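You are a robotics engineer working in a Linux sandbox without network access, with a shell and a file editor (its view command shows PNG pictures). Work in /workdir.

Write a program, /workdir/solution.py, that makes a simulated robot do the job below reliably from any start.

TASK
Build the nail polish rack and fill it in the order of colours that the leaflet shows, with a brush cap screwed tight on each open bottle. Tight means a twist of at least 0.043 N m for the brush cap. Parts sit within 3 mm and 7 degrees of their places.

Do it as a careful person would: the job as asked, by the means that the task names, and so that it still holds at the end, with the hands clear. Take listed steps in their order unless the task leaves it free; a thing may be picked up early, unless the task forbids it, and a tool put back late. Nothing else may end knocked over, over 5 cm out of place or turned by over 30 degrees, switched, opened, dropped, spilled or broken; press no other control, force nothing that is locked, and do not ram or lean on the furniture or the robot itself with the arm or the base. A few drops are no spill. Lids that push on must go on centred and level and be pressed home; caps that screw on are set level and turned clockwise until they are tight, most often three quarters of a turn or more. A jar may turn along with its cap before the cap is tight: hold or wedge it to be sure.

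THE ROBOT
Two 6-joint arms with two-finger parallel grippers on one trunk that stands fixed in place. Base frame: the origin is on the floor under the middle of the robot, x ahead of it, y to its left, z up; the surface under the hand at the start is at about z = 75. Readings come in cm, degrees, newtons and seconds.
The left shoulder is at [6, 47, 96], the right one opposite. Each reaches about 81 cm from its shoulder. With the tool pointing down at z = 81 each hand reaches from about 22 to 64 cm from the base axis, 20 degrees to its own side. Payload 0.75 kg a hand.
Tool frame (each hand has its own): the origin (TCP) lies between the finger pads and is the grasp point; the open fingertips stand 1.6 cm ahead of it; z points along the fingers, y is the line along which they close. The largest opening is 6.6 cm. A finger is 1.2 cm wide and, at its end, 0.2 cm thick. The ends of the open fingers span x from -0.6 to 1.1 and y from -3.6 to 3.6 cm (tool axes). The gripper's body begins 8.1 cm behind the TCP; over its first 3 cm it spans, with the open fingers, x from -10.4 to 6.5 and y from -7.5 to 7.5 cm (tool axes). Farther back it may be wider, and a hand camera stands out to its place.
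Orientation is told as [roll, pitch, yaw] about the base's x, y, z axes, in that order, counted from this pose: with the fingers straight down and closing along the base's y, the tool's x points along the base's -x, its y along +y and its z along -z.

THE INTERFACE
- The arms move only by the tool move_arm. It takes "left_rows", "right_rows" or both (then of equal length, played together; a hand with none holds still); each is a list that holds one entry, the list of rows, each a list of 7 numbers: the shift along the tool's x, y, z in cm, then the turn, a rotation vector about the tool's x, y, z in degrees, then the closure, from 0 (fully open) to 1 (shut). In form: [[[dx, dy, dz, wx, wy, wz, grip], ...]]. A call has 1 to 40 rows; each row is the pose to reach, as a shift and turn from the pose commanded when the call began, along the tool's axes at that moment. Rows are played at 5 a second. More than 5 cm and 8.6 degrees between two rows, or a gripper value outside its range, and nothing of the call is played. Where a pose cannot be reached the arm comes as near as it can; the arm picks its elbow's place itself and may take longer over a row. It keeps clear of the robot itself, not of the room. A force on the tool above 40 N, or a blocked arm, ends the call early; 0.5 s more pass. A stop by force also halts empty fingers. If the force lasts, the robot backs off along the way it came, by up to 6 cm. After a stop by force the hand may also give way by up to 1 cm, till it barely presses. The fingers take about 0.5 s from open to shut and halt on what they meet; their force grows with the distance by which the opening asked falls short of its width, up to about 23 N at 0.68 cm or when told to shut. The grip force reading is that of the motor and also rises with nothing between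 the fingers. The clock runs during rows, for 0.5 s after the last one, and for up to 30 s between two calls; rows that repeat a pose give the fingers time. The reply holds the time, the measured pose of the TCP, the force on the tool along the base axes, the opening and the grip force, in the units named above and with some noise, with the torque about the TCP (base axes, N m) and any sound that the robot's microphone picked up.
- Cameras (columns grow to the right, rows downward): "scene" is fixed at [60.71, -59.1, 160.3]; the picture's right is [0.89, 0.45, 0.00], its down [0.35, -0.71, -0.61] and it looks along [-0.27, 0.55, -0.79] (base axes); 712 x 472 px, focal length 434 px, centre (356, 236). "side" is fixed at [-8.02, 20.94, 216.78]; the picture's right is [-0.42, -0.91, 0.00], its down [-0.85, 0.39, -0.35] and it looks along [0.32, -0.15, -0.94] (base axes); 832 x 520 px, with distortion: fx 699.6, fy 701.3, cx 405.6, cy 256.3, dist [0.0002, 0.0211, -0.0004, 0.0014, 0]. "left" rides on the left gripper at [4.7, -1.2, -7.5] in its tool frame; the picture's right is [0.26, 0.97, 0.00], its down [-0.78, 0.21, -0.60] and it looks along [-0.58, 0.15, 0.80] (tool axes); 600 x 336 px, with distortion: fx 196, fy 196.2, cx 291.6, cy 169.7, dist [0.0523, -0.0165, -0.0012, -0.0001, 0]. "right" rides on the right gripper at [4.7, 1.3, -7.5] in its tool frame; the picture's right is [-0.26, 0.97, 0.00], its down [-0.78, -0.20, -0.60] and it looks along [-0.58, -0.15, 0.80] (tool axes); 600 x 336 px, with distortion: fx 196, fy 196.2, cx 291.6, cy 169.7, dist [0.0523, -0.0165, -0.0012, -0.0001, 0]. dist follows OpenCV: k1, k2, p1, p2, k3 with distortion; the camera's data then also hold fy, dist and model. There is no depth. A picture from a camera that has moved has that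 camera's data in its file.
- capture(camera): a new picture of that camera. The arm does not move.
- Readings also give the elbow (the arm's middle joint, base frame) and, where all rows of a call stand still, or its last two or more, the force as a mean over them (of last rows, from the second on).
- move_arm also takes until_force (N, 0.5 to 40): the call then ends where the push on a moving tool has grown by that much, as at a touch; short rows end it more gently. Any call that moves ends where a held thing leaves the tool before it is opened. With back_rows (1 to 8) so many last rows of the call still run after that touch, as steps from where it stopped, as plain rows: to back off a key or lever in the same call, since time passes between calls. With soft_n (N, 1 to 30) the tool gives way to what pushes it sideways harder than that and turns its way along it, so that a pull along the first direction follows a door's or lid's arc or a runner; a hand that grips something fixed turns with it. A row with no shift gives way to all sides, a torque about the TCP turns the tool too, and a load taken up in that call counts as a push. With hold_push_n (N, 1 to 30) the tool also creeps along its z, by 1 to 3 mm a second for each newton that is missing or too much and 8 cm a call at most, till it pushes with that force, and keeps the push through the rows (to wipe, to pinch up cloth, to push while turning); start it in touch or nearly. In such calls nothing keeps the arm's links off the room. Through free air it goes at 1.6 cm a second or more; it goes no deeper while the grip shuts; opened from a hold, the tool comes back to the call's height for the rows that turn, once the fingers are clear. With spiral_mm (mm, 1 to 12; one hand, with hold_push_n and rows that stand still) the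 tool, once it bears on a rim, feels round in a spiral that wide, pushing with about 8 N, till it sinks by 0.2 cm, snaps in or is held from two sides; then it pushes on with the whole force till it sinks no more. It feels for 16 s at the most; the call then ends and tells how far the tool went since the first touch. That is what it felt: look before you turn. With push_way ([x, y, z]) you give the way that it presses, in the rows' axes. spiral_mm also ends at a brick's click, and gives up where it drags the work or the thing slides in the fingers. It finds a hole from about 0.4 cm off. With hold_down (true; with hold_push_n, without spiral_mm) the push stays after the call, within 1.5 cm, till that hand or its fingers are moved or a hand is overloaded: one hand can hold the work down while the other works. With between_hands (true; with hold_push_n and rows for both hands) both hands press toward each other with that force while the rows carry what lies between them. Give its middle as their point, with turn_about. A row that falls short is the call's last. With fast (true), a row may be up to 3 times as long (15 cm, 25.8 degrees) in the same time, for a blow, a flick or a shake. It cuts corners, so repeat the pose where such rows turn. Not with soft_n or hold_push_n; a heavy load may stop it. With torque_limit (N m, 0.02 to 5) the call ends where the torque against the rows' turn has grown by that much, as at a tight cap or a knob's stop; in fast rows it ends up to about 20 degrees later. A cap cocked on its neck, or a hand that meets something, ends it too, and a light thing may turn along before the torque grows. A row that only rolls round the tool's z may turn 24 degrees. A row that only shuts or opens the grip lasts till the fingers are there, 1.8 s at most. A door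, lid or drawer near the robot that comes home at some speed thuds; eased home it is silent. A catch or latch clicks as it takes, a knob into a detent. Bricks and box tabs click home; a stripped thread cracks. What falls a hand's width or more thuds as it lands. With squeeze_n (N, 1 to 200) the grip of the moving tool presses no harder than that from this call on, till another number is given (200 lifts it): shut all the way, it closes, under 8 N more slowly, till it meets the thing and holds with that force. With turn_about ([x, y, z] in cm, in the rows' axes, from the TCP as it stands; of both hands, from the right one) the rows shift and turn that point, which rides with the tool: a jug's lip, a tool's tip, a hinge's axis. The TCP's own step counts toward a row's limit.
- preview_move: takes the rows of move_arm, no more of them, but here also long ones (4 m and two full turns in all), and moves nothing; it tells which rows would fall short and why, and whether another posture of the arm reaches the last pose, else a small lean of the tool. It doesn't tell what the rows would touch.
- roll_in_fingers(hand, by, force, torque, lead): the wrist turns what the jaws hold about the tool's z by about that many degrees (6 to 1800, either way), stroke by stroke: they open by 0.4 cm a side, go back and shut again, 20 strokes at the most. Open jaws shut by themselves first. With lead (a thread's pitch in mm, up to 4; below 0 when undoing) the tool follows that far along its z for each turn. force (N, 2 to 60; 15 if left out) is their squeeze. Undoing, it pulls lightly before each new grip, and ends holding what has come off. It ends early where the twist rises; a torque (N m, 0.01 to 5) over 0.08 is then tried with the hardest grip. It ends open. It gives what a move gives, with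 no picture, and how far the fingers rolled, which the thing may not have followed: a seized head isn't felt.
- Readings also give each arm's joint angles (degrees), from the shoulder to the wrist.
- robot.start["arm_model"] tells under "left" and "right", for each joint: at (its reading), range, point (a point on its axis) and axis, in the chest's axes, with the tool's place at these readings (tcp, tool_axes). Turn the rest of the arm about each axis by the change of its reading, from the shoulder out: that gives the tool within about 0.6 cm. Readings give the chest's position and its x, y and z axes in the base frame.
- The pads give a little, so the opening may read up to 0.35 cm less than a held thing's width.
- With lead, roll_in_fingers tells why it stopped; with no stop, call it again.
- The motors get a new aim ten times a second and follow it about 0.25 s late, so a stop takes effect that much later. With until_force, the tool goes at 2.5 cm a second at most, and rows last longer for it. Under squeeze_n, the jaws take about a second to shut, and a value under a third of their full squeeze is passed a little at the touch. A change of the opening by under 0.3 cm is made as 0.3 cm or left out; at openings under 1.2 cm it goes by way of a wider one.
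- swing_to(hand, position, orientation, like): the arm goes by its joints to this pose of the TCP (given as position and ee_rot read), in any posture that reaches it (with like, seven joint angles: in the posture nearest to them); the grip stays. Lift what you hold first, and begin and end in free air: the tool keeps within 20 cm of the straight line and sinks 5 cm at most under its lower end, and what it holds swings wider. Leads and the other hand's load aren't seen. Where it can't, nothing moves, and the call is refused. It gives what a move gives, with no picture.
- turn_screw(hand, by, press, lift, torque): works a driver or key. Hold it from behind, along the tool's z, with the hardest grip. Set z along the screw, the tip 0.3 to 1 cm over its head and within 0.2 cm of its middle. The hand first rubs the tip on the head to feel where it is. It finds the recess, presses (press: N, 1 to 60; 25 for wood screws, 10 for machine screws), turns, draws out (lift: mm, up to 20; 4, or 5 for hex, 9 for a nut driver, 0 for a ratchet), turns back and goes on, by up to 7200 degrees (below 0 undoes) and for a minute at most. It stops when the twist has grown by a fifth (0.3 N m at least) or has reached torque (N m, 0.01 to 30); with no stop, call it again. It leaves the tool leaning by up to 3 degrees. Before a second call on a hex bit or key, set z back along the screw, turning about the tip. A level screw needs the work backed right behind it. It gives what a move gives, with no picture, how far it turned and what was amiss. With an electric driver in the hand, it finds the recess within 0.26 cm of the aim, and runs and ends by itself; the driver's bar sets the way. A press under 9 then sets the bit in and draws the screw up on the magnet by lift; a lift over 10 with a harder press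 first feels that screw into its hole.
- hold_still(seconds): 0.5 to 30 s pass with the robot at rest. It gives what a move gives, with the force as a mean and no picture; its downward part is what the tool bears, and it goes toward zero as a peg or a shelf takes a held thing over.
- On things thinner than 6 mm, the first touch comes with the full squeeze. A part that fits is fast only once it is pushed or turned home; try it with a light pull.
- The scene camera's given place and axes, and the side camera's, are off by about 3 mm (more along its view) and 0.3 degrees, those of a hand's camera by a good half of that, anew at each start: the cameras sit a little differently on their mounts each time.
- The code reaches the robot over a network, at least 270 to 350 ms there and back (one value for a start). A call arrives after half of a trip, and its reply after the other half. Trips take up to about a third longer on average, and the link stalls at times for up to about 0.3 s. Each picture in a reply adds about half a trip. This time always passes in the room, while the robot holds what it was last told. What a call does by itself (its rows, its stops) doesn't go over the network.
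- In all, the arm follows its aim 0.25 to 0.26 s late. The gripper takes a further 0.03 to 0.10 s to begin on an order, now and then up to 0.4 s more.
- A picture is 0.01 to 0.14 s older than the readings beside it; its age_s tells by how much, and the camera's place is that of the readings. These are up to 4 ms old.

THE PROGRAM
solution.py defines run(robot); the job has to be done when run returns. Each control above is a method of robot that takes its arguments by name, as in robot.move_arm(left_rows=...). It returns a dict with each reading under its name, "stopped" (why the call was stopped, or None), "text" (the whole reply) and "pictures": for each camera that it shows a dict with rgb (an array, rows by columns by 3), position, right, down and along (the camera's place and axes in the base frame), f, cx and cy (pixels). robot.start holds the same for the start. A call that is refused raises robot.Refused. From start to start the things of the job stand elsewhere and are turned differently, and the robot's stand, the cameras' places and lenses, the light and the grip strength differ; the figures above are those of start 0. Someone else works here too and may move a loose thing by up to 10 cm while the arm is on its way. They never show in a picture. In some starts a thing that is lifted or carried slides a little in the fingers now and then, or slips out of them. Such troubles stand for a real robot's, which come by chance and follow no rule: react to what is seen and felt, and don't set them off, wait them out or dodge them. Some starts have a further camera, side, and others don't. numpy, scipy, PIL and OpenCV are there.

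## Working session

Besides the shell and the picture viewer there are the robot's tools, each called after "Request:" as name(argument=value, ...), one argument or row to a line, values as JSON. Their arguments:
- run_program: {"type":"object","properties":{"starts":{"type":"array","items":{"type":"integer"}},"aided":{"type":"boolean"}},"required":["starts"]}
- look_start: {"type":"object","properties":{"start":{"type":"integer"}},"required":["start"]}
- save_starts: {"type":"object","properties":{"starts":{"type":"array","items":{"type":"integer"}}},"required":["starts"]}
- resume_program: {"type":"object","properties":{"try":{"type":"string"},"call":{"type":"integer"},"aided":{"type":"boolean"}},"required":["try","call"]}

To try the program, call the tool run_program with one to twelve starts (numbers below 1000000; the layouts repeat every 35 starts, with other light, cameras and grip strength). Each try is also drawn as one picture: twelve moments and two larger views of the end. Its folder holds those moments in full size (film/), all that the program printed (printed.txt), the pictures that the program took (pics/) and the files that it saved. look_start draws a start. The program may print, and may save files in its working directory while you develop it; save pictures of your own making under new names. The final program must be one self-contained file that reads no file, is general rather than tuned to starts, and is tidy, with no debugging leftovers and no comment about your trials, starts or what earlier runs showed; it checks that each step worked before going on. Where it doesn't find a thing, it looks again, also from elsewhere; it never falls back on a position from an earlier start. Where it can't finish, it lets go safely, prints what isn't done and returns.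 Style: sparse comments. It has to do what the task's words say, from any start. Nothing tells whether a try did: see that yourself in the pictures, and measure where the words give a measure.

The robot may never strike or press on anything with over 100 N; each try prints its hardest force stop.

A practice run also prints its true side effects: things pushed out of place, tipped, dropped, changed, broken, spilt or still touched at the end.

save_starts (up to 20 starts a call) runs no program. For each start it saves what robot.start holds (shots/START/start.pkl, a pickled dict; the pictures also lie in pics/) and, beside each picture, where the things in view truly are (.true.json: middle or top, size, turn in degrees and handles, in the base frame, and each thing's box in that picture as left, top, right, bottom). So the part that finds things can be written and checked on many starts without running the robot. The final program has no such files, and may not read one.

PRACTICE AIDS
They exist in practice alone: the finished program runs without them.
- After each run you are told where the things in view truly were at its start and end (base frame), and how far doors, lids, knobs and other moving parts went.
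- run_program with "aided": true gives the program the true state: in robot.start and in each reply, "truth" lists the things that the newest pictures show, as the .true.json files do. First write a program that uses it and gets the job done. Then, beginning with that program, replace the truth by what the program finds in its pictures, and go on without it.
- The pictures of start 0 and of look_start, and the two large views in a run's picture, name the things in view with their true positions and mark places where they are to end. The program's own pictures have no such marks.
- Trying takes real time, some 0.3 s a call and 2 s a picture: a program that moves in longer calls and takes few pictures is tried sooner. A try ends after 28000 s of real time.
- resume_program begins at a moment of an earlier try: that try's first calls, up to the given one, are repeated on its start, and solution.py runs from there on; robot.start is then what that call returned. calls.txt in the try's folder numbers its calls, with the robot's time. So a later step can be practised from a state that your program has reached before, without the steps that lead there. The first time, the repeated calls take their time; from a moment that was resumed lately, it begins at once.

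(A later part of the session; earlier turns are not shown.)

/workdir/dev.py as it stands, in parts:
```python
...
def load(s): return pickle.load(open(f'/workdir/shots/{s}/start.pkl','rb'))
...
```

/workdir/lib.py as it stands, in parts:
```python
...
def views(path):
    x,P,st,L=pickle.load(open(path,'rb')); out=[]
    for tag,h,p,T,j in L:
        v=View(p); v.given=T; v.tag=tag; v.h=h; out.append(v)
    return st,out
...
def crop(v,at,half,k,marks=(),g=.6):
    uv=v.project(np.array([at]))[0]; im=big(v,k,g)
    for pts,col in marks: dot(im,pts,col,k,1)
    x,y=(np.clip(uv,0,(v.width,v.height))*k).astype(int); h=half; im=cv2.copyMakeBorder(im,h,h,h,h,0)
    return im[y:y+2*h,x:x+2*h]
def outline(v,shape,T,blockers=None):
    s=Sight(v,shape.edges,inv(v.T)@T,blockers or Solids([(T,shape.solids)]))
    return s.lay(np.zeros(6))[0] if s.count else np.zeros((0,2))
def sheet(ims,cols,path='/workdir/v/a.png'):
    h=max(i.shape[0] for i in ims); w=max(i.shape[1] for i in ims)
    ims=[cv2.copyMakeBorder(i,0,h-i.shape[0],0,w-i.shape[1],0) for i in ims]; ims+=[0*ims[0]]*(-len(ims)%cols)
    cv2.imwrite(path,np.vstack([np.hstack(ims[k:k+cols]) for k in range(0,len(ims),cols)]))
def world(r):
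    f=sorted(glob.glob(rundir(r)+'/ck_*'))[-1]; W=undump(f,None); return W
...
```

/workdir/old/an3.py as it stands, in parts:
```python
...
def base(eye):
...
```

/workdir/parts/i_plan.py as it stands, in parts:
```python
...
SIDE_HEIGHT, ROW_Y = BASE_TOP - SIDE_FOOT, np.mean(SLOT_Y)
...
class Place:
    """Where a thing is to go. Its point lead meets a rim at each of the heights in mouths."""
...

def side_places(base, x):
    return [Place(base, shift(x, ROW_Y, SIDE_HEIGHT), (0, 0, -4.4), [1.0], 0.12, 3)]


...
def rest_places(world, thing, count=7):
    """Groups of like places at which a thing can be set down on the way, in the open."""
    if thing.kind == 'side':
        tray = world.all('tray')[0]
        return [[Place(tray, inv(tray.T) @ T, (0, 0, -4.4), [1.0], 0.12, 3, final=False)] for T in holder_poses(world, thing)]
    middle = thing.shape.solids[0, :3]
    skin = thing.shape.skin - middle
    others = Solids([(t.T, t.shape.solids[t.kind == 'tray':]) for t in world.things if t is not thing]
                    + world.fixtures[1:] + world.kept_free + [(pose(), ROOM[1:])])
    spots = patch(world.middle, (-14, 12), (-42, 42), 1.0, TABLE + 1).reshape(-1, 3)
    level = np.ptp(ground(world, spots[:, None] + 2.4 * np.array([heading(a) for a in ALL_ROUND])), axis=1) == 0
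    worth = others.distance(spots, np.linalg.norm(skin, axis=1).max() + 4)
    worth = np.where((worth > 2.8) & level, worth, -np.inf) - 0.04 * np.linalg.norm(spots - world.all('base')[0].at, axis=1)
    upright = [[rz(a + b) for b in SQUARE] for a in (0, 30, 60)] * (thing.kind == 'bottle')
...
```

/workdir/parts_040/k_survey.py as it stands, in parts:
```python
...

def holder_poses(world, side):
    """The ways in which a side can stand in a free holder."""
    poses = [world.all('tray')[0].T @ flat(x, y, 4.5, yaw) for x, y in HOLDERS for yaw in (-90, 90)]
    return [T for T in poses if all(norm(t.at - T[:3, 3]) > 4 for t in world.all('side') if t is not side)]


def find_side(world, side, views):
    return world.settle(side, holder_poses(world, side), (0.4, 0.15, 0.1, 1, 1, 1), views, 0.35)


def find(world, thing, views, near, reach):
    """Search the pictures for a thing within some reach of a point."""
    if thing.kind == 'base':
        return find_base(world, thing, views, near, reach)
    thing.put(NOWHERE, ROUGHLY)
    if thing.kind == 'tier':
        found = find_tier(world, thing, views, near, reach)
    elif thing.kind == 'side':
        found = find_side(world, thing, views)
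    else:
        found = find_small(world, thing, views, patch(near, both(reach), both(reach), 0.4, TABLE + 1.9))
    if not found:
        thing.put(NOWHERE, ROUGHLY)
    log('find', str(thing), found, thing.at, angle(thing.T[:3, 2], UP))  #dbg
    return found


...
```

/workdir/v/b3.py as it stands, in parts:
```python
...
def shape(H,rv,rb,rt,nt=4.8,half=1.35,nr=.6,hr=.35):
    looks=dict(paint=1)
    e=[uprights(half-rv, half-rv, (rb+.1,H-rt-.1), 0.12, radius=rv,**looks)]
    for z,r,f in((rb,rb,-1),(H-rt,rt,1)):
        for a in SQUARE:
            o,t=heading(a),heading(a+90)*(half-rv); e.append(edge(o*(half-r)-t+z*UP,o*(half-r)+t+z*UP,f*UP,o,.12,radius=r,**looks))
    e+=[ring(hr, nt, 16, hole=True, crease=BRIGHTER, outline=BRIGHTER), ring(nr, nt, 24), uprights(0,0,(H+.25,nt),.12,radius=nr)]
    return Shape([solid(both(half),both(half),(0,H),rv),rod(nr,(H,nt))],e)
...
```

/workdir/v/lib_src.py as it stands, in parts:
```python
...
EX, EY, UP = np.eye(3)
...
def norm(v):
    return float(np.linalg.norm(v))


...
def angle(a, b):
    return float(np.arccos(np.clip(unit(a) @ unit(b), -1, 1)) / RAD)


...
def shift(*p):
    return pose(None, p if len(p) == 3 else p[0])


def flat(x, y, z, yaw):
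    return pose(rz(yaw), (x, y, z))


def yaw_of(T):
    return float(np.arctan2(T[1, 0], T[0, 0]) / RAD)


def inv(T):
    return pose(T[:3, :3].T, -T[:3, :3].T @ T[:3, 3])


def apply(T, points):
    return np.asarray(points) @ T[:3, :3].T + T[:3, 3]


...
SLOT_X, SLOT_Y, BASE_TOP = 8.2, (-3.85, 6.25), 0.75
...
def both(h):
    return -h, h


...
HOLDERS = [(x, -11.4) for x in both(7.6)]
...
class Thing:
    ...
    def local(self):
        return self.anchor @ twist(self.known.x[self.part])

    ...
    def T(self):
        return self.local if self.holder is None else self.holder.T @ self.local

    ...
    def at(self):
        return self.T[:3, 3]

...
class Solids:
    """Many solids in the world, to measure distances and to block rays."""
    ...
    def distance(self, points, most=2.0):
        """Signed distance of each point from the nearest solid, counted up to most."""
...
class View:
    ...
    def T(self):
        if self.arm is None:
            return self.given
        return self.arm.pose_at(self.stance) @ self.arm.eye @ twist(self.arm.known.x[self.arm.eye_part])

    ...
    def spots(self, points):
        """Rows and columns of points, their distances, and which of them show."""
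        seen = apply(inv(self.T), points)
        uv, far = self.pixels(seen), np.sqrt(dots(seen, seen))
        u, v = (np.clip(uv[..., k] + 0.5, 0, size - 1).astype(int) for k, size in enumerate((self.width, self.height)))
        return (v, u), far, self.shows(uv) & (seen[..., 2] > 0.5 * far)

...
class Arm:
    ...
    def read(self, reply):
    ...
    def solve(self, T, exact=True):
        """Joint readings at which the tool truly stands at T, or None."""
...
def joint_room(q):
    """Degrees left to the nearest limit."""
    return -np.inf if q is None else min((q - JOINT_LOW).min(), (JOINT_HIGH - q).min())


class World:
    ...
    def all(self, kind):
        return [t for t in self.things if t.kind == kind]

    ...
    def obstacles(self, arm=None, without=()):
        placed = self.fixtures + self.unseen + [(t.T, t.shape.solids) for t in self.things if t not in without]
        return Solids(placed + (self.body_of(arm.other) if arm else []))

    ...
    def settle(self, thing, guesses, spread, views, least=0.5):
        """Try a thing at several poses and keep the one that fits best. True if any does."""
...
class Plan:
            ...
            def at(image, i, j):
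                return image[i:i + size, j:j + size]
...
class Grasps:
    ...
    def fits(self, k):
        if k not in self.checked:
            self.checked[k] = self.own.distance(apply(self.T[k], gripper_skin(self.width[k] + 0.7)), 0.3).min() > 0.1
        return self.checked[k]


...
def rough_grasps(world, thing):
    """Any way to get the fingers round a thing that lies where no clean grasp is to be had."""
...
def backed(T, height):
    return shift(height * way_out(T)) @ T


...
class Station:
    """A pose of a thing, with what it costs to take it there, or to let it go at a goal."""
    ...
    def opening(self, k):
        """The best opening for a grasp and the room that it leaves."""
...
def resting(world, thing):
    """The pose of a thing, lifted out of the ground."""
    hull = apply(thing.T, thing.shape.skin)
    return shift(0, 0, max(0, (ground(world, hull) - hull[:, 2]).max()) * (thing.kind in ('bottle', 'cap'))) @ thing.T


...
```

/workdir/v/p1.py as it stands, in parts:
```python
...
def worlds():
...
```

```bash
cd /workdir && python3 - <<'EOF'
p='parts/i_plan.py'; s=open(p).read()
s=s.replace('''        tray = world.all('tray')[0]
        return [[Place(tray, inv(tray.T) @ T, (0, 0, -4.4), [1.0], 0.12, 3, final=False)] for T in holder_poses(world, thing)]
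''','''        return [[side_place(holder, local, False)] for holder, local in side_stands(world, thing)]
''')
s=s.replace('''def side_places(base, x):
    return [Place(base, shift(x, ROW_Y, SIDE_HEIGHT), (0, 0, -4.4), [1.0], 0.12, 3)]
''','''def side_place(holder, local, final=True):
    return Place(holder, local, (0, 0, -4.4), [1.0], 0.12, 3, final=final)


def side_places(base, x):
    return [side_place(base, shift(x, ROW_Y, SIDE_HEIGHT))]


def side_stands(world, side):
    """The ways in which a side can stand in a free holder of its tray, or in a free slot of the base."""
    stands = [(world.all('tray')[0], flat(x, y, 4.5, yaw)) for x, y in HOLDERS for yaw in (-90, 90)]
    stands += [(world.all('base')[0], flat(x, ROW_Y, SIDE_HEIGHT, yaw)) for x in both(SLOT_X) for yaw in (0, 180)]
    others = [t for t in world.all('side') if t is not side]
    return [(holder, local) for holder, local in stands if all(norm(t.at - apply(holder.T, local[:3, 3])) > 4 for t in others)]
''')
open(p,'w').write(s)
p='parts/k_survey.py'; s=open(p).read()
a=s.index('def holder_poses'); b=s.index('def find(world')
s=s[:a]+'''def find_side(world, side, views):
    guesses = [holder.T @ local for holder, local in side_stands(world, side)]
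    return world.settle(side, guesses, (0.4, 0.15, 0.1, 1, 1, 1), views, 0.35)


'''+s[b:]
open(p,'w').write(s)
EOF
./py v/p1.py 26; cat v/p3.py; ls shots/13/pics shots/26/pics; python3 -c "
import json
for n in (13,26):
  for t in json.load(open('shots/%d/pics/000_scene.true.json'%n)) if 1 else 0:
    print(n,t if isinstance(t,str) else {k:t[k] for k in t if k in('name','centre','size','yaw','tilt')})
" | grep -i -E "dryer|cap|tier|lamp|leaf|tray" | head -30
```

```text
26 10s site 146.7 11.2 (([ 37.95, -11.31]), 9.999999999999886, 'right', ['orange bottle', 'blue bottle']) ora~R:1.0 site 146.7 10.4 (([ 37.95, -11.31]), 9.999999999999886, 'right', ['blue bottle']) blu~R:0.8 site 146.7 9.6 (([ 37.95, -11.31]), 9.999999999999886, 'right', []) site 7.9 7.9 None side~L:0.3 sideR:0.0 sideL:0.7 tierL:0.9 tierL:1.5 tier!L:7.0(27/30 r-0.09/0.04) tierL:2.5 purR:0.1 pinR:0.5 broR:0.1 greR:0.1 teaR:2.0 bluR:0.1 redR:0.1 ora~R:0.0 oraR:1.9 yelR:0.8 capR:0.0 [32] capR:2.9 [7] capR:2.9 [27] capR:3.9(39/53 r0.24/0.60) [34]
from lib import *
import importlib.util
spec=importlib.util.spec_from_file_location('p1','v/p1.py'); p1=importlib.util.module_from_spec(spec); spec.loader.exec_module(p1)
cases={14:'red',26:'blue',12:'orange',22:'red'}
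ims=[]
for n,W in p1.worlds():
    t=[b for b in W.things if b.colour==cases[n]][0]; x,y,_=p=t.middle; V=sum(W.views.values(),[]) if isinstance(W.views,dict) else W.views[0]+W.views[1]
    print(n,p,angle(t.T[:3,2],UP),t.T[:3,2],[round(norm((p-s)[:2])) for s in SHOULDER.values()],W.all('base')[0].at,W.edge)
    def sc(v):
        at,far,shown=v.spots(p+np.array([[0,0,0],[5,0,0],[-5,0,0],[0,5,0],[0,-5,0]])); r=unit(v.T[:3,3]-p)
        return shown.mean()**2*r[2]**4/far[0]
    for v in V: v.cache={}
    v=max(V,key=sc); h=18
    im=ortho(v,flat(x,y,76.5,-90),(-h,h),(-h,h),180/h); cv2.putText(im,'%d %.0f %.0f'%(n,x,y),(3,14),0,.5,(0,255,255),1); ims.append(im)
sheet(ims,4)
shots/13/pics:
000_left.json
000_left.png
000_left.true.json
000_right.json
000_right.png
000_right.true.json
000_scene.json
000_scene.png
000_scene.true.json
000_side.json
000_side.png
000_side.true.json

shots/26/pics:
000_left.json
000_left.png
000_left.true.json
000_right.json
000_right.png
000_right.true.json
000_scene.json
000_scene.png
000_scene.true.json
000_side.json
000_side.png
000_side.true.json
```

```bash
cd /workdir && cat > v/p5.py <<'EOF'
from p1 import *
for n,W in worlds():
    t=max(W.all('cap'),key=lambda c:c.at[0]); p=t.middle; V=sum(W.views.values(),[]) if isinstance(W.views,dict) else W.views[0]+W.views[1]
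    D=W.all('dryer')[0]; print(p,t.T[:3,2],'dryer',D.at,yaw_of(D.T),'leaflet',W.all('leaflet')[0].at, 'dist dryer',Solids([(D.T,D.shape.solids)]).distance(apply(t.T,t.shape.skin),9).min())
    for v in V: v.cache={}
    V=sorted([v for v in V if v.spots(p[None])[2][0]],key=lambda v:norm(v.T[:3,3]-p))[:4]
    sheet([crop(v,p,200,3,[(outline(v,t.shape,t.T),(0,255,0)),(outline(v,D.shape,D.T),(0,0,255))]) for v in V],4)
    g=rough_grasps(W,t); st=Station(g,W.obstacles(without=[t]+W.all('bottle')),resting(W,t)); a=W.arms['right']
    R=[(joint_room(a.solve(st.tools[k])),k) for k in np.flatnonzero(np.isfinite(st.least))]
    R=[(st.opening(k)[0],j,angle(st.tools[k][:3,2],-UP),90-angle(st.tools[k][:3,1],UP),g.width[k],g.fits(k),joint_room(a.solve(backed(st.tools[k],5)))) for j,k in R if j>-4]
    for r in sorted(R)[::-1][:12]: print(np.round(r,2))
EOF
./py v/p5.py 13
```

```text
[ 69.88 -38.53  75.81] [-0.66 -0.75 -0.03] dryer [ 64.78 -51.93  75.01] 0.09580546142328202 leaflet [67.86  5.41 75.48] dist dryer 0.8493069409162519
[-0.06 -3.05 26.67 10.95  3.94  1.    5.39]
[-0.08 -0.31 48.    0.    5.83  1.    5.54]
[-0.08 -0.35 48.    0.    5.83  1.    5.51]
[-0.09 -0.39 48.    0.    5.83  1.    5.48]
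[ -0.13  -3.61  26.67 -10.95   3.94   1.     4.99]
[ -0.21  -3.41  26.67 -10.95   3.84   1.     5.12]
[-0.41 -2.87 26.67 10.95  3.84  1.    5.5 ]
[-0.5  -2.29 36.    0.    5.83  1.    2.76]
[-0.5  -2.25 36.    0.    5.83  1.    2.79]
[-0.5  -2.21 36.    0.    5.83  1.    2.82]
[ -0.65  -0.25  24.   -24.     2.16   1.     9.32]
[-0.8  -2.3  24.   24.    1.82  1.    6.39]
```

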